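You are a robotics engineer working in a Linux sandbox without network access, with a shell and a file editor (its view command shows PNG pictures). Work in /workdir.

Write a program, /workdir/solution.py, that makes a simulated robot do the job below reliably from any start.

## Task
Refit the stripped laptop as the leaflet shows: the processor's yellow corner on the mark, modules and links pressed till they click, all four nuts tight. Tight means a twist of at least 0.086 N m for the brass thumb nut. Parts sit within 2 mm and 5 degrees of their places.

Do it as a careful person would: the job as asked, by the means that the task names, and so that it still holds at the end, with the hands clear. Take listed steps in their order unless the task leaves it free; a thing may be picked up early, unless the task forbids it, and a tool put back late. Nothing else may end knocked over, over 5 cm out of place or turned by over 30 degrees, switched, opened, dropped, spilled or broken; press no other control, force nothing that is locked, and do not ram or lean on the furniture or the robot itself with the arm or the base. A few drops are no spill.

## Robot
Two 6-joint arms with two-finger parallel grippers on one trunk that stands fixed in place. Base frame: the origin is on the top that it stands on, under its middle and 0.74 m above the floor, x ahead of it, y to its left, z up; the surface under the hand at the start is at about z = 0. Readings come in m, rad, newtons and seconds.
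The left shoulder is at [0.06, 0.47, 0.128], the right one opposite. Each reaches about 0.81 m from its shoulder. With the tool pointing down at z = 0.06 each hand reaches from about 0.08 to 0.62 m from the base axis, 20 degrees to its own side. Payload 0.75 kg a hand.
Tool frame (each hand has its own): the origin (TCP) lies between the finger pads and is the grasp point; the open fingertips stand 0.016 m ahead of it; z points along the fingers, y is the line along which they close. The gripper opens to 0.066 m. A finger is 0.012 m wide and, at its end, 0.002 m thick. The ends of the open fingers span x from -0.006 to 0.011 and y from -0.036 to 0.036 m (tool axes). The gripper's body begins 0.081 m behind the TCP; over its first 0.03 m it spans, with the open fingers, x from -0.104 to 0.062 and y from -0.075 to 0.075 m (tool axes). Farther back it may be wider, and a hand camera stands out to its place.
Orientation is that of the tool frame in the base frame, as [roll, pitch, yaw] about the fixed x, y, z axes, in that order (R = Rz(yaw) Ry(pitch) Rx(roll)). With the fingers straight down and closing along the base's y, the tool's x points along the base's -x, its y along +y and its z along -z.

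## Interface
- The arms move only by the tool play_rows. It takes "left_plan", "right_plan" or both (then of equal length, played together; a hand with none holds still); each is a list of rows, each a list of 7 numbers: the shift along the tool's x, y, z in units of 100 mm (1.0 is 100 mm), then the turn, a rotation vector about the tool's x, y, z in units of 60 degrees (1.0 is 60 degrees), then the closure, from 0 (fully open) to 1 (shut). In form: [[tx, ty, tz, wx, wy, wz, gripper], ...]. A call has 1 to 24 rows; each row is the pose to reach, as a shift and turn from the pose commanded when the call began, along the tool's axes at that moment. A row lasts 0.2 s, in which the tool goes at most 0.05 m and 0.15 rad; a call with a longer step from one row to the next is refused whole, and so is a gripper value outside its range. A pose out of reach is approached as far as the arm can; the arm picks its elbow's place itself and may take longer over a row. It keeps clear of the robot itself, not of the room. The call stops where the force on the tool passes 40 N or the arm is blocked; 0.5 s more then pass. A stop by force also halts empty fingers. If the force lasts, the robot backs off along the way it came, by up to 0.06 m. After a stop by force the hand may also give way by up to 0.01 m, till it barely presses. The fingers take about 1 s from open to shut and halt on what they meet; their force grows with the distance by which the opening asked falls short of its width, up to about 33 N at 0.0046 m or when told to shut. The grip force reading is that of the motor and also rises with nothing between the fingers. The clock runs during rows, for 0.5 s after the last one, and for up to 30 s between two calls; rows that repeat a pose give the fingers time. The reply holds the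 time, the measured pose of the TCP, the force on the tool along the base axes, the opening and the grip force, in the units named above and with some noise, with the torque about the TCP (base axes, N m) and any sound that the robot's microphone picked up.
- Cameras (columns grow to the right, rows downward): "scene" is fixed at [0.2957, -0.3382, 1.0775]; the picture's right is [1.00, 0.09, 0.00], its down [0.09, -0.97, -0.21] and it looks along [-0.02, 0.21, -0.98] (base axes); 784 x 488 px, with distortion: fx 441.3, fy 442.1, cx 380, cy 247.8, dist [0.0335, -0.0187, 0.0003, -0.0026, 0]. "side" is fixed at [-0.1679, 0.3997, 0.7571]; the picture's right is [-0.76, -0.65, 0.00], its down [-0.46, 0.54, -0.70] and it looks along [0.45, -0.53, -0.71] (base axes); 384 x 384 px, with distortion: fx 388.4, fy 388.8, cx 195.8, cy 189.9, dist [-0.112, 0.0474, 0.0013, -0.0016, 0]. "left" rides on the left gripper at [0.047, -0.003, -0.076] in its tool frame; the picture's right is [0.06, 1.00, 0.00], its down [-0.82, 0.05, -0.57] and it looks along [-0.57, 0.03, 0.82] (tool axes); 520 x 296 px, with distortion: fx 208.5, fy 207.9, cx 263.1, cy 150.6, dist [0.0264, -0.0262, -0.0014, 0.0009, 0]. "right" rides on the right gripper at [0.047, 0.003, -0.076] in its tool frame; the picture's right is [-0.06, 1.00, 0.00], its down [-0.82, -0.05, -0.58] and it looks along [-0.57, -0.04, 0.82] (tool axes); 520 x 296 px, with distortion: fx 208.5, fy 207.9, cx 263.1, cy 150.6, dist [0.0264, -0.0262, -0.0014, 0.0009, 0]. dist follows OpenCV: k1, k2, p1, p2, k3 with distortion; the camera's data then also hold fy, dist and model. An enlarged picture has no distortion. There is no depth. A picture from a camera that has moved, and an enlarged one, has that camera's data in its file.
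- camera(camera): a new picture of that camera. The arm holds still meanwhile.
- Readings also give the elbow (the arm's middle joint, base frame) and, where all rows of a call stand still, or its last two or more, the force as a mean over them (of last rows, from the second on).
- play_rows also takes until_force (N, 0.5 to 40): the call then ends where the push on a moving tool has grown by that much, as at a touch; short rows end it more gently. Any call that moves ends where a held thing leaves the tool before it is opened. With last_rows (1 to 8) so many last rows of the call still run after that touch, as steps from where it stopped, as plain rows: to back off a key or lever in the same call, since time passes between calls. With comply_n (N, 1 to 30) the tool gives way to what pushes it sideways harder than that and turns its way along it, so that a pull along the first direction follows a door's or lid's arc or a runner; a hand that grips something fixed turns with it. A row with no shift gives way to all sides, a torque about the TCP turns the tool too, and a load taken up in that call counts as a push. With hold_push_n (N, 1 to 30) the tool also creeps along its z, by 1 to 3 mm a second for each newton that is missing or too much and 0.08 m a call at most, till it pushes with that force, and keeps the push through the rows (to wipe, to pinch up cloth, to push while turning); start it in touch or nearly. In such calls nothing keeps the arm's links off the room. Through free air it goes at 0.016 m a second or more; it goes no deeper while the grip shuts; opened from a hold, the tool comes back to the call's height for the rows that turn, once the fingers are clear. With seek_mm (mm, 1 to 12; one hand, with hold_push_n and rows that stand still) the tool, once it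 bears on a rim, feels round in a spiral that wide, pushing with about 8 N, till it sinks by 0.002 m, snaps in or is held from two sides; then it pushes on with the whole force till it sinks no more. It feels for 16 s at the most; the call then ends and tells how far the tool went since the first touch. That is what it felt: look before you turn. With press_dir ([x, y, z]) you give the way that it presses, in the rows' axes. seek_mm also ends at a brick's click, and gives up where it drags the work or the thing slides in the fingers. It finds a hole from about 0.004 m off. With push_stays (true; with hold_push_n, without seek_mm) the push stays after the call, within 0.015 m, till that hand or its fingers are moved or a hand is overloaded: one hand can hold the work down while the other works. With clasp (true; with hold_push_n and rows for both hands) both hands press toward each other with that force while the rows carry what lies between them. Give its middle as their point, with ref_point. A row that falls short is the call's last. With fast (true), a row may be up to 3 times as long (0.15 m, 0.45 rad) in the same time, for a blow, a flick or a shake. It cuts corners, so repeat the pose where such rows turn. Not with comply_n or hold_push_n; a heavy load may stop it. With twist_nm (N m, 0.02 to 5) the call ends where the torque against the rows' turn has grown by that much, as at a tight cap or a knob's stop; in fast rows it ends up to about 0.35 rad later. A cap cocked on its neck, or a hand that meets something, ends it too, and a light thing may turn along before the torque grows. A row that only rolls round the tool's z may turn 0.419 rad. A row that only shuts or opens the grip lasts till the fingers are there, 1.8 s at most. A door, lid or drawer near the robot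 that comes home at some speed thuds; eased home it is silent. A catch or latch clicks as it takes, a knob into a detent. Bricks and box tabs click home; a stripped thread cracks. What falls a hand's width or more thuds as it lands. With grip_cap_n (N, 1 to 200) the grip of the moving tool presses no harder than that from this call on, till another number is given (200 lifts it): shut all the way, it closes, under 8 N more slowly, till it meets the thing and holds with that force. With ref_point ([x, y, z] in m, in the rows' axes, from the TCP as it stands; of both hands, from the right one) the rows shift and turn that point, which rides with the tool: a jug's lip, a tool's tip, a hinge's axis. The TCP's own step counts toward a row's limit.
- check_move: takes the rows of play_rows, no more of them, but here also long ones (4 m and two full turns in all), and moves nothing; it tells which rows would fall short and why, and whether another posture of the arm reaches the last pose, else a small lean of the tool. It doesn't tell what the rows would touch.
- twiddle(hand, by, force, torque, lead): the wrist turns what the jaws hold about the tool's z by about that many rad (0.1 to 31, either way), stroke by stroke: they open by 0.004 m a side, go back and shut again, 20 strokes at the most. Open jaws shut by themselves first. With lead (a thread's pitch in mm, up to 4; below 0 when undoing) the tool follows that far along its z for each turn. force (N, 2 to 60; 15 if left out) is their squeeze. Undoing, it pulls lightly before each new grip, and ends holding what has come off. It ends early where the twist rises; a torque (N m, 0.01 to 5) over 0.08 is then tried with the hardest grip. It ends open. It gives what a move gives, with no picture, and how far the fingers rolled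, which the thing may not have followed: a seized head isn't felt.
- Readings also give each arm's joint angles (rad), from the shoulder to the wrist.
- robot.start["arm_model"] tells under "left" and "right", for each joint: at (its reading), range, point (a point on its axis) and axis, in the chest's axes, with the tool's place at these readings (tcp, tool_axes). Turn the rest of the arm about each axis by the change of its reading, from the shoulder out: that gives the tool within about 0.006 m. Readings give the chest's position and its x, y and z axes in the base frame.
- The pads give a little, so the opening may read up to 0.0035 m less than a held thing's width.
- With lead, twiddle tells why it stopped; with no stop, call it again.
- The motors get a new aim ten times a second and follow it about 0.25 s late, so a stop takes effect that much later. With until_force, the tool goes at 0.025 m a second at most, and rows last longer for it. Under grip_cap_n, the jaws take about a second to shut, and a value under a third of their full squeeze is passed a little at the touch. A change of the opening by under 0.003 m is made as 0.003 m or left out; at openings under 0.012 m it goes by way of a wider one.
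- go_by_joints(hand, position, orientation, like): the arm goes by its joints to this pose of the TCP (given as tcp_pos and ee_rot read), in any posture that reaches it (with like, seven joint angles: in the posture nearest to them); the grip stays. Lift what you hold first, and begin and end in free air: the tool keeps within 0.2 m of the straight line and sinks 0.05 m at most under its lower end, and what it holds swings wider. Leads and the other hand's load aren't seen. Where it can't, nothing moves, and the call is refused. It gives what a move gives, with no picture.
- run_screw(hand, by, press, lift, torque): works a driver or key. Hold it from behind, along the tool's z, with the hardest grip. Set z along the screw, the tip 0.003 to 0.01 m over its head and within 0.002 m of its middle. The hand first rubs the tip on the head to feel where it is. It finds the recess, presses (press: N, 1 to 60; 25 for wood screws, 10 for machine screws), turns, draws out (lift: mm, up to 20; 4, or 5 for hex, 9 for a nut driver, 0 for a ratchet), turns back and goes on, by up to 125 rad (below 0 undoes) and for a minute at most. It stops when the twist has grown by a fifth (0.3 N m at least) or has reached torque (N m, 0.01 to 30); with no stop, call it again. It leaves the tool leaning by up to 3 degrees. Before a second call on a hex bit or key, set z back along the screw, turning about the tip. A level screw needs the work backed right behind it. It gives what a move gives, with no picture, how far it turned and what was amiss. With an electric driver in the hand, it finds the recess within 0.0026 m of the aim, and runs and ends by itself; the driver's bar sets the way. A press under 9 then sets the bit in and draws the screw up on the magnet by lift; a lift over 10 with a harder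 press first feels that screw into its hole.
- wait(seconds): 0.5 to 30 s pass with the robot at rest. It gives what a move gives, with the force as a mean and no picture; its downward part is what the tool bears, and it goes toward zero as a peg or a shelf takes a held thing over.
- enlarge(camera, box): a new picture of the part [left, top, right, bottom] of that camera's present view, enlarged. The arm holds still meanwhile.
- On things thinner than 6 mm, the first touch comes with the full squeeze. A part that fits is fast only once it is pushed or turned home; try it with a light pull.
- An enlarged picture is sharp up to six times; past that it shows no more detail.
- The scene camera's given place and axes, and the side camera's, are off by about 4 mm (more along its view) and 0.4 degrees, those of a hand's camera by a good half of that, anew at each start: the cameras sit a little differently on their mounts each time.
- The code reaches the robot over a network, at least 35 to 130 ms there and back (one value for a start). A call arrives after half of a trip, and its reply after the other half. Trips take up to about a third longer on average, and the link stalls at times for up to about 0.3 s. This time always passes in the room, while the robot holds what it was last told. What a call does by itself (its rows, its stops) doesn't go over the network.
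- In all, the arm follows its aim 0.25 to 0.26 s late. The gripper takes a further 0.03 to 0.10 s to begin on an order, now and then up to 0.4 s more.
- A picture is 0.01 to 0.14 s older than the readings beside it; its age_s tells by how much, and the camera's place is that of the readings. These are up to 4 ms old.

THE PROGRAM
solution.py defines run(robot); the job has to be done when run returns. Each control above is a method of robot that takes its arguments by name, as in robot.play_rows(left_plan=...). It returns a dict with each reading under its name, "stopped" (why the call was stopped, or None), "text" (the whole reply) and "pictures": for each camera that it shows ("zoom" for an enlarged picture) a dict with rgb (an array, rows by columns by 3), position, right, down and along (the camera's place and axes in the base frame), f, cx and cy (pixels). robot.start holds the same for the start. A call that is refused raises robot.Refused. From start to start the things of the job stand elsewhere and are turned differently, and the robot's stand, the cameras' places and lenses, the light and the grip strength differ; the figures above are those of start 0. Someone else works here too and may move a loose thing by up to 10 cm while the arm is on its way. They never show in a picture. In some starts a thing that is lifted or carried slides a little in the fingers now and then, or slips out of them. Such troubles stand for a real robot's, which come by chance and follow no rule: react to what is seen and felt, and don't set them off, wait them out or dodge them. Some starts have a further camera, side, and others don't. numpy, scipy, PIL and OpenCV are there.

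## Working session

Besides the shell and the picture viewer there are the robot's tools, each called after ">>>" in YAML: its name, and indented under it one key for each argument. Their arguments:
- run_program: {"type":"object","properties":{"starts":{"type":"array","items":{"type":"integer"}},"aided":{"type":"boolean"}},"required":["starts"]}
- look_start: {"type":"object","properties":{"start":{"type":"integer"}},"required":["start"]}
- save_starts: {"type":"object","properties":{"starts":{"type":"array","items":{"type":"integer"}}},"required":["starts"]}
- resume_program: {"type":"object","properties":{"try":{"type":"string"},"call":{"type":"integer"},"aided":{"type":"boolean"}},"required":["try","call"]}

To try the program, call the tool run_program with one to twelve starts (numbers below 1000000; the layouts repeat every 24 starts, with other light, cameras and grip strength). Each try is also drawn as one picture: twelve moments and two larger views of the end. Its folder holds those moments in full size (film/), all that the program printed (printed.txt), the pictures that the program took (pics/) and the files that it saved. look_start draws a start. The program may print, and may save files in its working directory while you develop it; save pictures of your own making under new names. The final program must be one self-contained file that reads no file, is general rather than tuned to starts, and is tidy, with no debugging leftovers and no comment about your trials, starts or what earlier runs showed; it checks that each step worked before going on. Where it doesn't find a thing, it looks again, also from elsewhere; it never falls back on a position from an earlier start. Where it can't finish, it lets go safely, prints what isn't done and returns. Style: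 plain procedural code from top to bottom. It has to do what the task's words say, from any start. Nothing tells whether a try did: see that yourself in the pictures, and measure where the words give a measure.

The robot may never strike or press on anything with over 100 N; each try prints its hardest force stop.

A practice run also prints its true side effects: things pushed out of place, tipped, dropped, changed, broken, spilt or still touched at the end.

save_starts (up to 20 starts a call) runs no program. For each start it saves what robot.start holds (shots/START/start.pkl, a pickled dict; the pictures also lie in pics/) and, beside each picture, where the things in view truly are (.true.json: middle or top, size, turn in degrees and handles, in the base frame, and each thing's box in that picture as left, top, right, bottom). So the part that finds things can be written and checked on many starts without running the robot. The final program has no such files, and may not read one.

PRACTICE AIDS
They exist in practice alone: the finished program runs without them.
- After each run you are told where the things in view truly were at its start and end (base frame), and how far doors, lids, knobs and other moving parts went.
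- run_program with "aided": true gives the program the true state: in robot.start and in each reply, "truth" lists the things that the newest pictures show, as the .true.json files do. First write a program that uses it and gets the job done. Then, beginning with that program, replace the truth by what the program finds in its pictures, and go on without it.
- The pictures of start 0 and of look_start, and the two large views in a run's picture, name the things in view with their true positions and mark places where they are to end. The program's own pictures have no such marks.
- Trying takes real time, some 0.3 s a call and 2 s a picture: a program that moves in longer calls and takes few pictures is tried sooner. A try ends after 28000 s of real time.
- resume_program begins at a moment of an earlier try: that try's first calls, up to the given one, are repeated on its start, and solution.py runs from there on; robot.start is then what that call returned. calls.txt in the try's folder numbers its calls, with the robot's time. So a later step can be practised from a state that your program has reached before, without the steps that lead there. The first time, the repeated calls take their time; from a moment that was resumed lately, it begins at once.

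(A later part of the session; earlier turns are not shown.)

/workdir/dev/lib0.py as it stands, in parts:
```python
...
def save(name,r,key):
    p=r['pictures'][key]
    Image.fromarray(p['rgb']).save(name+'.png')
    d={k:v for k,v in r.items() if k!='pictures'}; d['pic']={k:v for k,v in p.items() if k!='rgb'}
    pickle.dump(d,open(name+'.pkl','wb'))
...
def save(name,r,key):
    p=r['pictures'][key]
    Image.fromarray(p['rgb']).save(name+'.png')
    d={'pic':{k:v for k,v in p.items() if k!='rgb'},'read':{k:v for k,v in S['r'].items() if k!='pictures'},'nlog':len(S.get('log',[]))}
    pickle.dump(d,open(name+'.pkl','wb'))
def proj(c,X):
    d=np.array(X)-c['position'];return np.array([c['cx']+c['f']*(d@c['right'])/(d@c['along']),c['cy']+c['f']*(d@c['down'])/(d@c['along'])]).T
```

```bash
cd /workdir
cat > dev/ortho.py <<'E'
import pickle,glob,numpy as np,cv2
from PIL import Image
def load(f):
    f=f.replace('.pkl','').replace('.png','')
    d=pickle.load(open(f+'.pkl','rb'));p=dict(d['pic']);p['rgb']=np.array(Image.open(f+'.png').convert('RGB'));p['name']=f;p['read']=d.get('read');p['nlog']=d.get('nlog');return p
def ortho(pics,x0,y0,u0,u1,v0,v1,z,s,yaw=0):
    U,V=np.meshgrid(np.arange(u0,u1,1/s),np.arange(v1,v0,-1/s))
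    c,sn=np.cos(np.radians(yaw)),np.sin(np.radians(yaw))
    U,V=c*U-sn*V,sn*U+c*V
    X=np.stack([x0+V/1e3,y0-U/1e3,np.full_like(U,z/1e3)],-1)
    out=np.zeros(U.shape+(3,),np.uint8);best=np.zeros(U.shape)
    for p in pics:
        d=X-p['position'];w=d@p['along'];a=p['cx']+p['f']*(d@p['right'])/w;b=p['cy']+p['f']*(d@p['down'])/w
        H,W=p['rgb'].shape[:2];sc=np.minimum(np.minimum(a,W-1-a),np.minimum(b,H-1-b))
        im=cv2.remap(p['rgb'],a.astype('f4'),b.astype('f4'),cv2.INTER_CUBIC);m=sc>best;out[m]=im[m];best[m]=sc[m]
    return out
def grid(im,u0,v1,s,step=10):
    im=im.copy();H,W=im.shape[:2];o=im.copy()
    for u in range(int(np.ceil(u0/step))*step,int(u0+W/s)+1,step):
        x=int(round((u-u0)*s));cv2.line(o,(x,0),(x,H),(255,0,255),1)
        if step*s>35 or u%(2*step)==0: cv2.putText(im,str(u),(x+1,10),0,0.36,(255,255,0),1);cv2.putText(o,str(u),(x+1,10),0,0.36,(255,255,0),1)
    for v in range(int(np.ceil((v1-H/s)/step))*step,int(v1)+1,step):
        y=int(round((v1-v)*s));cv2.line(o,(0,y),(W,y),(255,0,255),1)
        cv2.putText(im,str(v),(0,y-2),0,0.36,(255,255,0),1);cv2.putText(o,str(v),(0,y-2),0,0.36,(255,255,0),1)
    return cv2.addWeighted(im,0.75,o,0.25,0)
E
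python3 - <<'E'
import sys;sys.path.insert(0,'dev')
from ortho import *
P=[load(f) for f in glob.glob('runs/008_start2/sc*.pkl')]
im=ortho(P,0.3,-0.041,-170,170,-120,125,12,5)
Image.fromarray(grid(im,-170,125,5)).save('/tmp/a.png')
E
```

```text
(no output)
```

View /tmp/a.png

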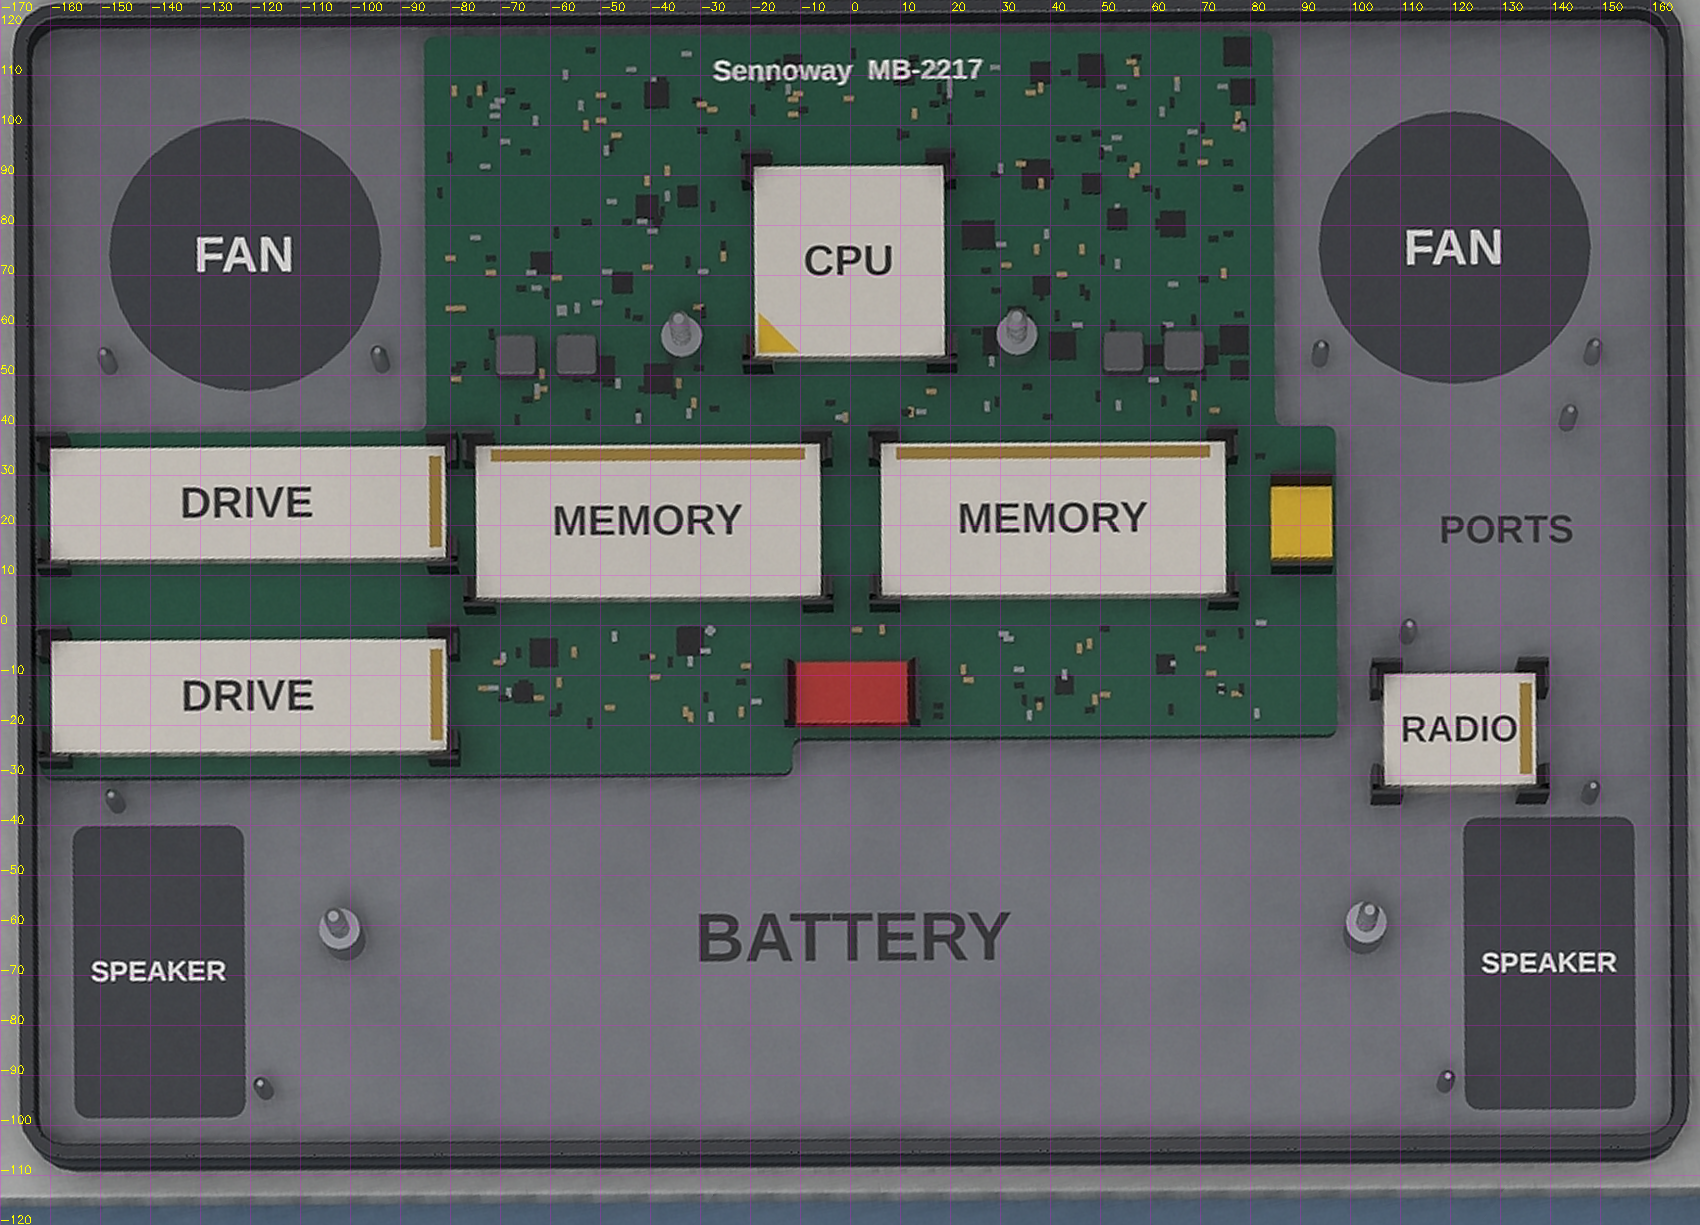

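```bash
cd /workdir; mkdir -p src
cat > src/a_vision.py <<'E'
import cv2
import numpy as np
from scipy.spatial.transform import Rotation

MM = 0.001
DEG = np.pi / 180


# ------------------------------------------------------------------ poses

def pose(place=(0, 0, 0), turn=(0, 0, 0)):
    """A 4 x 4 pose from a place and a rotation vector or matrix."""
    out = np.eye(4)
    turn = np.asarray(turn, float)
    out[:3, :3] = turn if turn.ndim == 2 else cv2.Rodrigues(turn)[0]
    out[:3, 3] = place
    return out


def inverse(a):
    return pose(-a[:3, :3].T @ a[:3, 3], a[:3, :3].T)


def carry(a, points):
    return np.asarray(points, float) @ a[:3, :3].T + a[:3, 3]


def turn_of(a):
    return Rotation.from_matrix(a[:3, :3]).as_rotvec()


def gap(a, b):
    """Shift and turn that lead from pose a to pose b, in a's axes."""
    between = inverse(a) @ b
    return np.r_[between[:3, 3], turn_of(between)]


def heading(a):
    return np.arctan2(a[1, 0] - a[0, 1], a[0, 0] + a[1, 1])


def tilt_of(a):
    return np.arccos(np.clip(a[2, 2], -1, 1))


def norm(v):
    return float(np.linalg.norm(v))


# ------------------------------------------------------------------ shapes

def box(u, v, wide, deep, corner=0.0):
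    """Outline of a rectangle, with round corners if asked."""
    arc = np.linspace(0, np.pi / 2, 4) if corner else np.zeros(1)
    points = []
    for k, (a, b) in enumerate([(1, 1), (-1, 1), (-1, -1), (1, -1)]):
        middle = np.array([u + a * (wide / 2 - corner), v + b * (deep / 2 - corner)])
        points += [middle + corner * np.array([np.cos(t), np.sin(t)]) for t in arc + k * np.pi / 2]
    return np.array(points)


def disc(u, v, radius, deep=None, start=0, end=360):
    """Outline of a circle or ellipse, or a stretch of it."""
    t = np.radians(np.arange(start, min(end + 1, start + 360), 7.5))
    return np.c_[u + radius * np.cos(t), v + (deep or radius) * np.sin(t)]


def shape(prisms, spacing=1.0):
    """A model from (outline, foot, top, colour) prisms in mm, with points spaced along its edges."""
    solids, samples = [], []
    for k, (outline, foot, top, colour) in enumerate(sorted(prisms, key=lambda p: p[2])):
        outline = np.asarray(outline, float)
        ring = np.r_[outline, outline[:1]]
        run = np.r_[0, np.cumsum(np.linalg.norm(np.diff(ring, axis=0), axis=1))]
        along = (np.arange(max(6, round(run[-1] / spacing))) + 0.5) * run[-1] / max(6, round(run[-1] / spacing))
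        side = np.searchsorted(run, along) - 1
        way = (ring[side + 1] - ring[side]) / (run[side + 1] - run[side])[:, None]
        spot = ring[side] + way * (along - run[side])[:, None]
        for level, face in [(top, 2 * k)] + [(foot, 2 * k + 1)] * (top - foot > 2.5):
            samples.append(np.c_[spot * MM, np.full(len(spot), level * MM), way, 0 * along, np.full(len(spot), face)])
        cuts = np.unique(np.r_[run[:-1], np.arange(0, run[-1] - 1, 20.0)])
        fine = np.c_[np.interp(cuts, run, ring[:, 0]), np.interp(cuts, run, ring[:, 1])]
        solids.append((np.c_[fine, np.full(len(fine), foot)] * MM, np.c_[fine, np.full(len(fine), top)] * MM, colour))
    samples = np.vstack(samples)
    points = np.vstack([level for s in solids for level in s[:2]])
    return {"solids": solids, "points": samples[:, :3], "ways": samples[:, 3:6], "faces": samples[:, 6].astype(int),
            "colours": np.array([c for s in solids for c in (s[2][:3], np.multiply(s[2][:3], 0.55))], float),
            "shiny": np.repeat([len(s[2]) > 3 for s in solids], 2),
            "low": points.min(axis=0), "high": points.max(axis=0)}


# ------------------------------------------------------------------ pictures

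def as_view(picture):
    """A picture without distortion, with its camera's pose."""
    axes = np.array([picture["right"], picture["down"], picture["along"]], float).T
    return {"rgb": np.asarray(picture["rgb"], np.float32), "f": float(picture["f"]),
            "centre": np.array([picture["cx"], picture["cy"]], float),
            "pose": pose(picture["position"], Rotation.from_matrix(axes).as_matrix())}


def shrunk(view, times):
    if times <= 1:
        return view
    rgb = view["rgb"][:view["rgb"].shape[0] // times * times, :view["rgb"].shape[1] // times * times]
    rgb = cv2.resize(rgb, None, fx=1 / times, fy=1 / times, interpolation=cv2.INTER_AREA)
    return dict(view, rgb=rgb, f=view["f"] / times, centre=(view["centre"] + 0.5) / times - 0.5)


def pixels(view, seen):
    """Pixels of points given in the camera's frame."""
    return seen[..., :2] / np.maximum(seen[..., 2:], 0.004) * view["f"] + view["centre"]


def project(view, points):
    return pixels(view, carry(inverse(view["pose"]), points))


def sample(image, where, outside=0):
    where = np.asarray(where, np.float32)
    return cv2.remap(image, where[..., 0], where[..., 1], cv2.INTER_LINEAR, borderValue=outside)


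def fill(canvas, outline, value):
    cv2.fillPoly(canvas, [np.round(np.clip(outline, -8000, 8000) * 16).astype(np.int32)], int(value), shift=4)


def paint(view, model, place, canvas=None, value=None):
    """Which face of the model each pixel shows (-1: none); with value, its silhouette in that value."""
    if canvas is None:
        canvas = np.full(view["rgb"].shape[:2], -1, np.int16)
    seen_from = inverse(view["pose"]) @ place
    size = np.array(canvas.shape[::-1])
    for k, (foot, top, _) in enumerate(model["solids"]):
        upper = carry(seen_from, top)
        if upper[:, 2].max() < 0.004:
            continue
        upper = pixels(view, upper)
        lower = pixels(view, carry(seen_from, foot))
        both = np.r_[upper, lower]
        if (both.max(axis=0) < 0).any() or (both.min(axis=0) > size).any():
            continue
        if top[0, 2] > foot[0, 2]:
            wall = 2 * k + 1 if value is None else value
            along, drop = np.roll(upper, -1, axis=0) - upper, lower - upper
            for i in np.flatnonzero(along[:, 0] * drop[:, 1] > along[:, 1] * drop[:, 0]):
                j = (i + 1) % len(upper)
                fill(canvas, np.array([upper[i], upper[j], lower[j], lower[i]]), wall)
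        fill(canvas, upper, 2 * k if value is None else value)
    return canvas


def visible_edges(view, model, place, covers):
    """The model's edge points that the view should show, with the faces on both sides of each."""
    faces = paint(view, model, place)
    hidden = np.zeros(faces.shape, np.int16)
    for other, other_place in covers:
        paint(view, other, other_place, hidden, 1)
    faces[cv2.dilate(hidden, np.ones((7, 7), np.uint8)) > 0] = -2
    seen_from = inverse(view["pose"]) @ place
    seen = carry(seen_from, model["points"])
    spot = pixels(view, seen)
    way = pixels(view, seen + 1e-4 * model["ways"] @ seen_from[:3, :3].T) - spot
    out = np.c_[-way[:, 1], way[:, 0]] / (np.linalg.norm(way, axis=1, keepdims=True) + 1e-12)
    keep = np.flatnonzero((seen[:, 2] > 0.02) & (spot > 4).all(axis=1)
                          & (spot < np.array(faces.shape[::-1]) - 5).all(axis=1))

    def face_at(offset):
        at = np.round(spot[keep] + offset * out[keep]).astype(int)
        return faces[at[:, 1], at[:, 0]]

    own = model["faces"][keep]
    inner, outer, beyond = face_at(-1.7), face_at(1.7), face_at(3.0)
    outer = np.where(outer == own + 1, np.where(own % 2, outer, beyond), outer)
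    good = (inner == own) & (outer != own) & (outer != -2) & (beyond != -2)
    return keep[good], spot[keep[good]], out[keep[good]], inner[good], outer[good]


def edge_matches(view, model, place, covers, reach):
    """For each visible edge point: where across the edge the picture has steps, and how well each suits."""
    index, spot, out, inner, outer = visible_edges(view, model, place, covers)
    colours = np.log(model["colours"] + 12)
    step = colours[inner] - colours[outer]
    size = np.linalg.norm(step, axis=1)
    known = (outer >= 0) & ~model["shiny"][inner] & ~model["shiny"][outer]
    use = np.flatnonzero(~known | (size > 0.3))
    use = use[np.linspace(0, len(use) - 1, min(len(use), 900)).astype(int)]
    if len(use) < 6:
        return None
    index, spot, out, inner, outer, step, size, known = [a[use] for a in (index, spot, out, inner, outer, step, size, known)]
    offsets = np.arange(-reach - 2, reach + 2.1, 0.5)
    line = spot[:, None] + offsets[None, :, None] * out[:, None]
    aside = np.c_[-out[:, 1], out[:, 0]][:, None]
    profile = sum(sample(view["rgb"], line + k * aside) for k in (-1, 0, 1)) / 3
    inside = ((line >= 0) & (line <= np.array(view["rgb"].shape[1::-1]) - 1)).all(axis=2)
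    slope = np.linalg.norm(profile[:, 1:-3] + profile[:, :-4] - profile[:, 3:-1] - profile[:, 4:], axis=2)
    before, here, after = slope[:, 1:-3], slope[:, 2:-2], slope[:, 3:-1]
    peak = (here > before) & (here >= after) & inside[:, :-8] & inside[:, 8:]
    shift = offsets[4:-4] + 0.25 * (after - before) / np.maximum(2 * here - before - after, 1e-6) * peak
    found = np.log(profile[:, :-8] + 12) - np.log(profile[:, 8:] + 12)
    strength = np.linalg.norm(found, axis=2)
    agree = np.einsum("mlc,mc->ml", found, step / (size[:, None] + 1e-9)) / (strength + 1e-9)
    wanted = np.where(known, np.clip(0.45 * size, 0.15, 1.0), 0.35)[:, None]
    suits = np.clip(strength / wanted - 0.25, 0, 1) * np.where(known[:, None], np.clip(agree, 0, 1) ** 3, 0.8) * peak
    weight = np.where(inner % 2 == 1, 0.3, np.where(outer == inner + 1, 0.5, 1.0))
    return {"view": view, "index": index, "points": model["points"][index], "spot": spot, "out": out,
            "shift": shift, "suits": suits, "weight": weight}


def edge_terms(match, place, spread):
    """Residuals in pixels, their weights and their derivatives by a shift and turn in the model's axes."""
    view = match["view"]
    seen_from = inverse(view["pose"]) @ place
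    seen = carry(seen_from, match["points"])
    moved = np.einsum("mi,mi->m", pixels(view, seen) - match["spot"], match["out"])
    off = match["shift"] - moved[:, None]
    score = match["suits"] / (1 + (off / spread) ** 2) ** 2
    best = (np.arange(len(off)), score.argmax(axis=1))
    pull = np.c_[match["out"], -np.einsum("mi,mi->m", match["out"], seen[:, :2]) / seen[:, 2]] * view["f"] / seen[:, 2:]
    pull = pull @ seen_from[:3, :3]
    return off[best], score[best] * match["weight"], np.c_[pull, np.cross(match["points"], pull)]


def fit(views, model, guess, doubt, search, covers=(), prior=None):
    """Fit the model's edges to the views.

    doubt: how far the pose may be from prior (else from guess), as shifts and turns in the model's axes.
    search: how far (m) an edge may lie from where the guess puts it.
    Returns the pose, the share of the edges that were found, and the pose's information matrix."""
    place, prior = guess, guess if prior is None else prior
    stiffness = np.diag(np.asarray(doubt, float) ** -2)
    share, knowledge = 0.0, np.zeros((6, 6))
    for reach_m in [search / 2.2 ** k for k in range(4) if search / 2.2 ** k > 0.5 * MM] + [0.0, 0.0]:
        matches = []
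        for view in views:
            distance = max(0.08, min(view["pose"][2, 3] / 0.8, norm(view["pose"][:3, 3] - place[:3, 3])))
            reach = max(2.5, reach_m * view["f"] / distance)
            times = int(np.ceil(reach / 9))
            match = edge_matches(shrunk(view, times), model, place, covers, np.ceil(reach / times))
            if match:
                matches.append((match, reach / times))
        if not matches:
            return guess, 0.0, np.zeros((6, 6))
        for narrowing in (1.0, 0.7, 0.5, 0.35, 0.25, 0.25):
            knowledge, drive, hits, total = np.zeros((6, 6)), np.zeros(6), 0.0, 0.0
            for match, reach in matches:
                spread = max(0.8, reach * narrowing)
                off, weight, slope = edge_terms(match, place, spread)
                hits += (np.minimum(2 * weight, match["weight"])).sum()
                total += match["weight"].sum()
                weight = weight / spread ** 2 * min(1.0, 300 / len(off))
                knowledge += slope.T @ (slope * weight[:, None])
                drive += slope.T @ (off * weight)
            change = np.linalg.solve(knowledge + stiffness, drive + stiffness @ gap(place, prior))
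            place = place @ pose(change[:3], change[3:])
            share = hits / (total + 10)
    return place, share, knowledge
E
cat > dev/par.py <<'E'
# parametric models for measuring
import sys;sys.path.insert(0,'/workdir/src')
from a_vision import *
import json,os
VAL=json.load(open('/workdir/dev/val.json')) if os.path.exists('/workdir/dev/val.json') else {}
USED=[]
def P(n,x):
    if n not in USED: USED.append(n)
    return VAL.setdefault(n,float(x))
FLOOR=(115,116,124);PAD=(62,64,70);PCB=(38,82,62);WHITE=(195,190,186);BLACK=(28,28,32);RIM=(55,56,60);RED=(175,48,48);YELLOW=(200,165,40);GOLD=(170,130,60,1);STEEL=(165,165,175,1);CHIP=(85,85,88)
def guides(u,v,w,d,z0,z1):
    out=[];a,b=P('g_len',4),P('g_th',2)
    for su in(-1,1):
        for sv in(-1,1):
            o=np.array([(-a,0),(0,0),(0,-a),(b,-a),(b,b),(-a,b)])*[su,sv]+[u+su*w/2,v+sv*d/2]
            out.append((o if su*sv>0 else o[::-1],z0,z1,BLACK))
    return out
def laptop():
    zf=11.0;zp=P('zp',14);zs=P('zs',18);zr=P('zr',18);zg=P('zg',20)
    W,D=P('W',332),P('D',228);t=P('rim',3)
    o=box(0,0,W,D,P('Rc',10));i=box(0,0,W-2*t,D-2*t,P('Ri',7))
    M=[(box(0,0,W-2*t,D-2*t,P('Ri',7)),zf,zf,FLOOR),(np.r_[o,o[:1],i[:1],i[::-1]],P('zfoot',8),zr,RIM)]
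    for s in(-1,1):
        M+=[(disc(s*121,P('fan_v',68.4),P('fan_r',27)),zf+.1,zf+.1,PAD),(box(s*P('spk_u',139),P('spk_v',-75),P('spk_w',34),P('spk_d',58),3),zf+.1,zf+.1,PAD)]
        M+=[(disc(s*P('hs_u',33.5),P('hs_v',49),P('hs_r',4)),zp,P('hs_z',19),STEEL),(disc(s*P('bs_u',102.8),P('bs_v',-69),P('bs_r',4)),zf,P('bs_z',20),STEEL)]
        for n,u in(('a',55),('b',67)): M.append((box(s*P('ch_u'+n,u),P('ch_v',45.5),P('ch_w',8),P('ch_w',8),1),zp,P('ch_z',17),CHIP))
    a,b,c,d,e,f,g,h=P('p_u1',85),P('p_v1',111),P('p_v2',32),P('p_u2',97),P('p_v3',-30),P('p_u3',-11.5),P('p_v4',-37.4),P('p_u4',-162)
    M.append(([(a,b),(-a,b),(-a,c),(h,c),(h,g),(f,g),(f,e),(d,e),(d,c),(a,c)],zf,zp,PCB))
    for n,u,v,w,dd,z0 in[('cpu',0,64.3,38.4,38.4,zp),('m1',-40.6,12.6,69,30.6,zp),('m2',40.6,12.6,69,30.6,zp),('d1',-120.2,16.4,79,22.6,zp),('d2',-120.2,-22,79,22.6,zp),('rad',122,-30,30.6,22.6,zf)]:
        u,v,w,dd,z=P(n+'_u',u),P(n+'_v',v),P(n+'_w',w),P(n+'_d',dd),P(n+'_z',18)
        M.append((box(u,v,w,dd),z0,z,WHITE));M+=guides(u,v,w,dd,z0,z+P('g_up',2))
    M.append((box(P('red_u',0),P('red_v',-22),P('red_w',22.6),P('red_d',12.6)),zp,P('red_z',18),RED))
    M.append((box(P('yel_u',90.4),P('yel_v',11.6),P('yel_w',12.4),P('yel_d',14.6)),zp,P('yel_z',18),YELLOW))
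    for s in(-1,1):
        M.append((box(P('red_u',0)+s*(P('red_w',0)+1.6)/2,P('red_v',0),1.6,P('red_d',0)),zp,P('red_z',0)+P('lg_up',2),BLACK))
        M.append((box(P('yel_u',0),P('yel_v',0)+s*(P('yel_d',0)+1.6)/2,P('yel_w',0),1.6),zp,P('yel_z',0)+P('lg_up',2),BLACK))
    return M
def overlay(view,model,T,covers=(),sc=2):
    im=cv2.resize(view['rgb'].clip(0,255).astype('u1'),None,fx=sc,fy=sc,interpolation=cv2.INTER_CUBIC)
    m=edge_matches(view,model,T,covers,3)
    if m is None: return im
    off,w,_=edge_terms(m,T,0.8)
    for p,ww,w0 in zip(m['spot'],w,m['weight']):
        cv2.circle(im,tuple(int(x) for x in ((p+.5)*sc-.5)*16),16,(0,255,0) if ww>0.4*w0 else (255,0,255),-1,cv2.LINE_AA,4)
    return im
E
cat > dev/t1.py <<'E'
from par import *
from ortho import *
import time
m=shape(laptop(),2.0);print(len(m['points']))
T0=pose([0.3065,-0.041,0],[0,0,-np.pi/2])
ims=[]
for f in ['right00','right03','right07','left02','left05','left09']:
    v=as_view(load('/workdir/runs/008_start2/'+f));t=time.time()
    T,s,K=fit([v],m,T0,[.02,.02,.02,.1,.1,.1],0.02)
    print(f,s,(gap(T0,T)*[1e3,1e3,1e3,57.3,57.3,57.3]).round(1),time.time()-t)
    ims.append(overlay(v,m,T,sc=1))
Image.fromarray(np.vstack([np.hstack([i[:295,:519] for i in ims[k:k+3]]) for k in (0,3)])).save('/tmp/a.png')
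E
cd dev; python3 t1.py
```

```text
6000
right00 0.7819829655724361 [ 0.8 13.2 -6.5  3.9 -1.5  3.3] 0.09411382675170898
right03 0.32932777276824987 [ 2.9 15.   5.9  4.9 -3.8  2.2] 0.12367868423461914
right07 0.24652551156485777 [ 10.8   9.  -24.5   2.8   0.7   3.5] 0.08290362358093262
left02 0.3745310527102518 [-2.3 -2.3  5.2 -2.5  0.5  3.8] 0.09731459617614746
left05 0.5279028687027858 [-3.8 -7.5  4.6 -1.7 -1.1  3. ] 0.19054436683654785
left09 0.6501669164273249 [ 3.2 -2.   8.2 -1.   0.4  2.7] 0.12429046630859375
```

View /tmp/a.png

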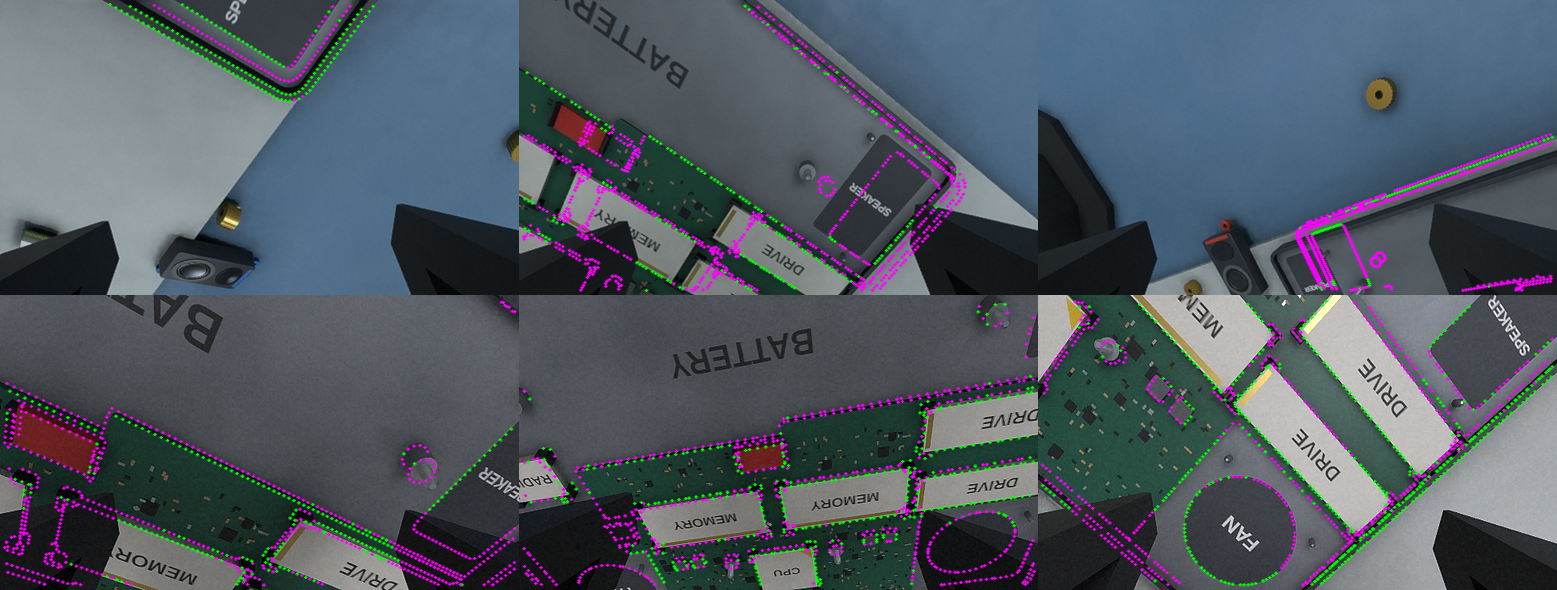

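```bash
cd /workdir/dev; cat > ba.py <<'E'
from par import *
from ortho import *
import par
def layout(prisms,spacing):
    # fixed sampling: (prism id in given order, side, fraction, is_foot), same order as shape()
    order=sorted(range(len(prisms)),key=lambda k:prisms[k][2]);out=[]
    for k in order:
        o,foot,top,_=prisms[k];o=np.asarray(o,float);ring=np.r_[o,o[:1]]
        run=np.r_[0,np.cumsum(np.linalg.norm(np.diff(ring,axis=0),axis=1))];n=max(6,round(run[-1]/spacing))
        al=(np.arange(n)+.5)*run[-1]/n;side=np.searchsorted(run,al)-1;fr=(al-run[side])/(run[side+1]-run[side])
        for f in [0]+[1]*(top-foot>2.5): out.append((k,side,fr,f))
    return out
def pts(prisms,lay):
    out=[]
    for k,side,fr,f in lay:
        o,foot,top,_=prisms[k];o=np.asarray(o,float);ring=np.r_[o,o[:1]]
        out.append(np.c_[ring[side]+(ring[side+1]-ring[side])*fr[:,None],np.full(len(fr),foot if f else top)])
    return np.vstack(out)*MM
def ba(builder,groups,spacing,reach,fixed=(),sig=3.0,spread=1.0,show=False,tight={}):
    # groups: dicts with views, T, doubt, prior, covers
    par.USED.clear();pr=builder();names=[n for n in par.USED if n not in fixed]
    m=shape(pr,spacing);lay=layout(pr,spacing);X0=pts(pr,lay);assert abs(X0-m['points']).max()<1e-9
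    D=[]
    for n in names:
        VAL[n]+=0.01;D.append((pts(builder(),lay)-X0)/0.01);VAL[n]-=0.01
    D=np.array(D);n=len(names)
    ms=[[x for x in (edge_matches(v,m,g['T'],g.get('covers',()),reach) for v in g['views']) if x] for g in groups]
    th=np.zeros(n);S=np.array([tight.get(k,sig) for k in names])**-2.
    for sp in np.geomspace(max(spread,reach*0.6),spread,5):
        X=X0+np.einsum('n,nmi->mi',th,D);A=np.diag(S);b=-th*S;keep=[];rs=[]
        for g,mm in zip(groups,ms):
            C=np.diag(np.array(g['doubt'])**-2.);c=C@gap(g['T'],g['prior']);B=np.zeros((n,6))
            for x in mm:
                x['points']=X[x['index']];off,w,J=edge_terms(x,g['T'],sp);w=w/sp**2*min(1,300/len(w))
                Jt=np.einsum('mi,nmi->mn',J[:,:3],D[:,x['index']])
                A+=Jt.T@(Jt*w[:,None]);b+=Jt.T@(off*w);B+=Jt.T@(J*w[:,None]);C+=J.T@(J*w[:,None]);c+=J.T@(off*w);rs.append((off[w>0.2*w.max()]))
            Ci=np.linalg.inv(C);A-=B@Ci@B.T;b-=B@Ci@c;keep.append((Ci,B,c))
        d=np.linalg.solve(A,b);th+=d
        for g,(Ci,B,c) in zip(groups,keep):
            e=Ci@(c-B.T@d);g['T']=g['T']@pose(e[:3],e[3:])
    for k,t in zip(names,th): VAL[k]+=t
    sd=np.sqrt(np.diag(np.linalg.inv(A)))
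    print('rms',np.sqrt(np.mean(np.concatenate(rs)**2)).round(3),'max change',abs(th).max().round(2))
    if show: print(' '.join(f'{k}={VAL[k]:.2f}'+('?' if s>0.25 else '') for k,s in zip(names,sd)))
def store(): json.dump(VAL,open('/workdir/dev/val.json','w'))
def multi(views,m,T0,doubt,covers=(),span=0.016,step=0.008,search=0.008):
    best=None
    for a in np.arange(-span,span+1e-6,step):
        for b in np.arange(-span,span+1e-6,step):
            r=fit(views,m,T0@pose([a,b,0]),doubt,search,covers)
            if best is None or r[1]>best[1]: best=r
    return best
E
cat > t2.py <<'E'
from ba import *
m=shape(laptop(),2.0);G=[]
for pat,y0 in(('008_start2/sc',-0.041),('008_start8/sc',-0.091),('008_start0/sc',-0.141),('006_start14/sc_',-0.041)):
    T0=pose([0.3065,y0,0],[0,0,-np.pi/2])
    V=[as_view(load(f)) for f in sorted(glob.glob(f'/workdir/runs/{pat}*.pkl'))]
    V=[v for v in V if len(visible_edges(v,m,T0,())[0])>300]
    doubt=[.005,.005,.005,.007,.007,.007]
    T,s,_=multi([shrunk(v,2) for v in V],m,T0,doubt,span=0.008)
    print(pat,len(V),s,(gap(T0,T)*[1e3,1e3,1e3,57.3,57.3,57.3]).round(1))
    G.append(dict(views=V,T=T,doubt=doubt,prior=T0))
for r in(9,7,5,4,3): ba(laptop,G,2.0,r,fixed=['cpu_u','g_len','g_th'],show=r==3)
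store()
for g in G: print((gap(g['prior'],g['T'])*[1e3,1e3,1e3,57.3,57.3,57.3]).round(1))
pickle.dump([(g['T'],g['prior']) for g in G],open('sceneT.pkl','wb'))
m=shape(laptop(),1.0);g=G[1]
Image.fromarray(np.vstack([np.hstack([overlay(v,m,g['T'],sc=1)[:480,:780] for v in g['views'][k:k+2]]) for k in(0,2)])).save('/tmp/a.png')
E
time python3 t2.py
```

```text
008_start2/sc 10 0.7111451631945663 [ 0.4 -0.4  0.5 -1.1  0.2  0.4]
008_start8/sc 10 0.5873933928912319 [0.2 2.2 0.8 0.5 0.6 0.4]
008_start0/sc 10 0.6698707987614786 [-1.1 -3.4 -4.4  0.   0.8  0.3]
006_start14/sc_ 4 0.6983599580264909 [-10.2  -2.1  -4.3  -1.    0.    0. ]
rms 0.374 max change 1.47Traceback (most recent call last):
  File "/workdir/dev/t2.py", line 11, in <module>
    for r in(9,7,5,4,3): ba(laptop,G,2.0,r,fixed=['cpu_u','g_len','g_th'],show=r==3)
                         ~~^^^^^^^^^^^^^^^^^^^^^^^^^^^^^^^^^^^^^^^^^^^^^^^^^^^^^^^^^
  File "/workdir/dev/ba.py", line 22, in ba
    m=shape(pr,spacing);lay=layout(pr,spacing);X0=pts(pr,lay);assert abs(X0-m['points']).max()<1e-9
  File "/workdir/src/a_vision.py", line 79, in shape
    for level, face in [(top, 2 * k)] + [(foot, 2 * k + 1)] * (top - foot > 2.5):
                                        ~~~~~~~~~~~~~~~~~~~~^~~~~~~~~~~~~~~~~~~~
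TypeError: can't multiply sequence by non-int of type 'numpy.bool'

real	0m38.324s
user	0m37.601s
sys	0m1.633s
```

View /tmp/a.png

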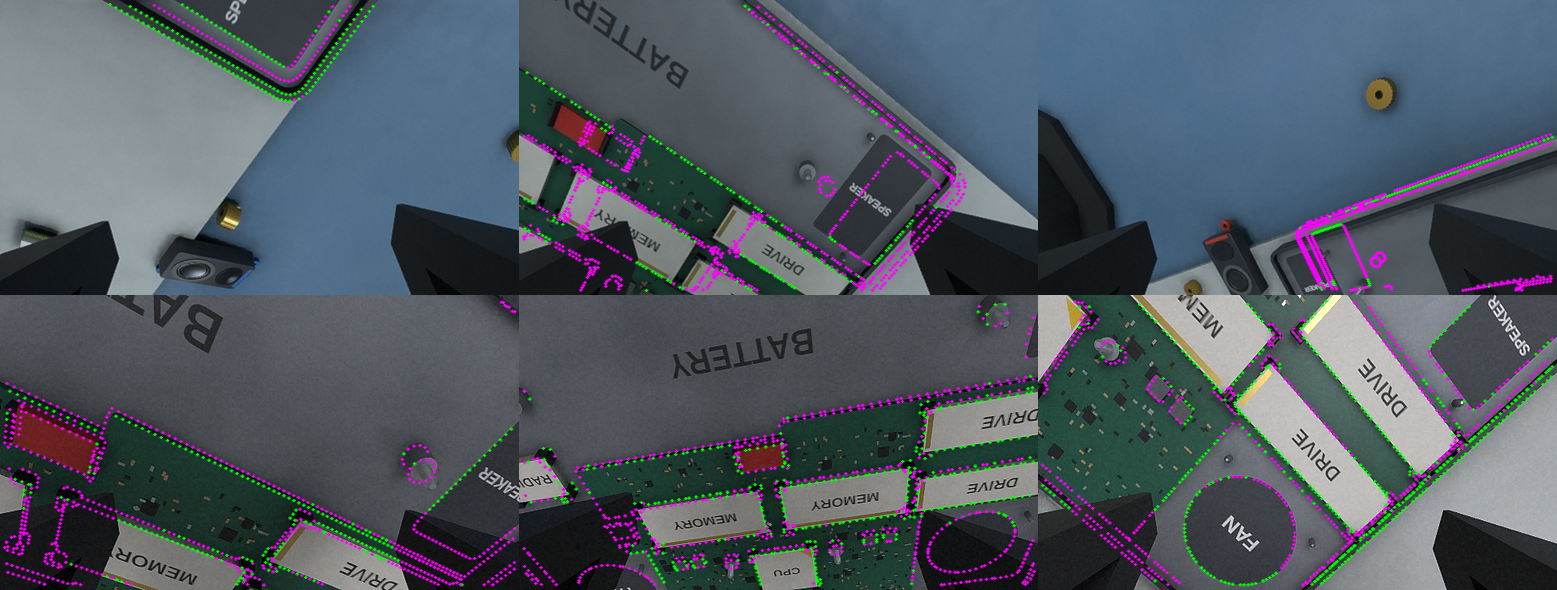

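```bash
cd /workdir/dev; sed -i 's/\* (top - foot > 2.5):/* int(top - foot > 2.5):/' ../src/a_vision.py; sed -i 's/\[1\]\*(top-foot>2.5)/[1]*int(top-foot>2.5)/' ba.py; sed -i 's/for r in(9,7,5,4,3)/for r in(14,12,9,9,7,5,4,3)/' t2.py; time python3 t2.py
```

```text
008_start2/sc 10 0.7111451631945663 [ 0.4 -0.4  0.5 -1.1  0.2  0.4]
008_start8/sc 10 0.5873933928912319 [0.2 2.2 0.8 0.5 0.6 0.4]
008_start0/sc 10 0.6698707987614786 [-1.1 -3.4 -4.4  0.   0.8  0.3]
006_start14/sc_ 4 0.6983599580264909 [-10.2  -2.1  -4.3  -1.    0.    0. ]
rms 0.395 max change 1.59
rms 0.336 max change 2.38
rms 0.263 max change 0.84
rms 0.266 max change 0.29
rms 0.259 max change 0.23
rms 0.246 max change 0.28
rms 0.242 max change 0.1
rms 0.24 max change 0.09
zp=13.63 zs=18.00? zr=15.91 zg=20.00? W=332.61 D=229.76 rim=2.92 Rc=8.51 Ri=5.91 zfoot=11.06 fan_v=66.56 fan_r=27.17 spk_u=139.16 spk_v=-76.65 spk_w=34.29 spk_d=58.45 hs_u=33.29 hs_v=46.40 hs_r=4.04 hs_z=20.43 bs_u=101.85 bs_v=-70.62 bs_r=4.01 bs_z=20.57 ch_ua=54.45 ch_v=44.28 ch_w=7.81 ch_z=16.54 ch_ub=66.54 p_u1=84.72 p_v1=110.19 p_v2=30.28 p_u2=96.85 p_v3=-31.31 p_u3=-12.05 p_v4=-38.35 p_u4=-162.45 cpu_v=62.47 cpu_w=37.87 cpu_d=37.94 cpu_z=16.61 g_up=1.98 m1_u=-40.37 m1_v=11.03 m1_w=68.61 m1_d=30.28 m1_z=16.69 m2_u=40.34 m2_v=11.05 m2_w=68.62 m2_d=30.31 m2_z=16.63 d1_u=-119.98 d1_v=15.10 d1_w=78.71 d1_d=22.22 d1_z=16.64 d2_u=-119.98 d2_v=-23.23 d2_w=78.72 d2_d=22.20 d2_z=16.65 rad_u=121.22 rad_v=-31.46 rad_w=30.91 rad_d=22.26 rad_z=16.88 red_u=-0.03 red_v=-23.27 red_w=22.17 red_d=12.15 red_z=16.71 yel_u=89.73 yel_v=11.22 yel_w=12.14 yel_d=16.78 yel_z=16.68 lg_up=1.05
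[0.3 2.  0.4 0.2 0.1 0.4]
[-0.3  3.1  2.1  0.1  0.3  0. ]
[-1.2 -2.  -3.2 -0.   0.3  0.4]
[-10.3  -0.5  -2.6  -0.1   0.4   0.1]
real	0m55.297s
user	1m1.365s
sys	0m0.920s
```

```bash
cd /workdir/dev; cat > t3.py <<'E'
from ba import *
import json
TT=pickle.load(open('sceneT.pkl','rb'))
def fixed(pat,k):
    T,T0=TT[k];C=T0@inverse(T);out=[]
    for f in sorted(glob.glob(f'/workdir/runs/{pat}*.pkl')):
        p=load(f);p['position']=carry(C,p['position'])
        for a in('right','down','along'): p[a]=C[:3,:3]@p[a]
        out.append(p)
    return out
A=fixed('008_start2/sc',0);B=fixed('008_start0/sc',2)
s=7
def o(P,x,y,z,w,h,yaw=0): return grid(ortho(P,x,y,-w,w,-h,h,z,s,yaw),-w,h,s,5)
ims=[o(A,.394,.191,13,38,36),o(B,.266,-.375,13,28,38,183),o(A,.306,-.355,12,34,30),o(A,.381,-.356,12,24,24),o(A,.331,.289,12,38,19),o(B,.473,-.381,16,42,15),o(A,.269,.289,12,19,15),o(A,.464,-.041,12,115,38),o(B,.315,-.319,10,15,16,-2),o(B,.192,-.507,10,18,12,5)]
W=Image.new('RGB',(1750,1330))
for im,xy in zip(ims,[(0,0),(535,0),(930,0),(1410,0),(0,535),(540,535),(1135,535),(0,800),(1410,340),(1410,570)]): W.paste(Image.fromarray(im),xy)
W.save('/tmp/a.png')
E
python3 t3.py
```

```text
(no output)
```

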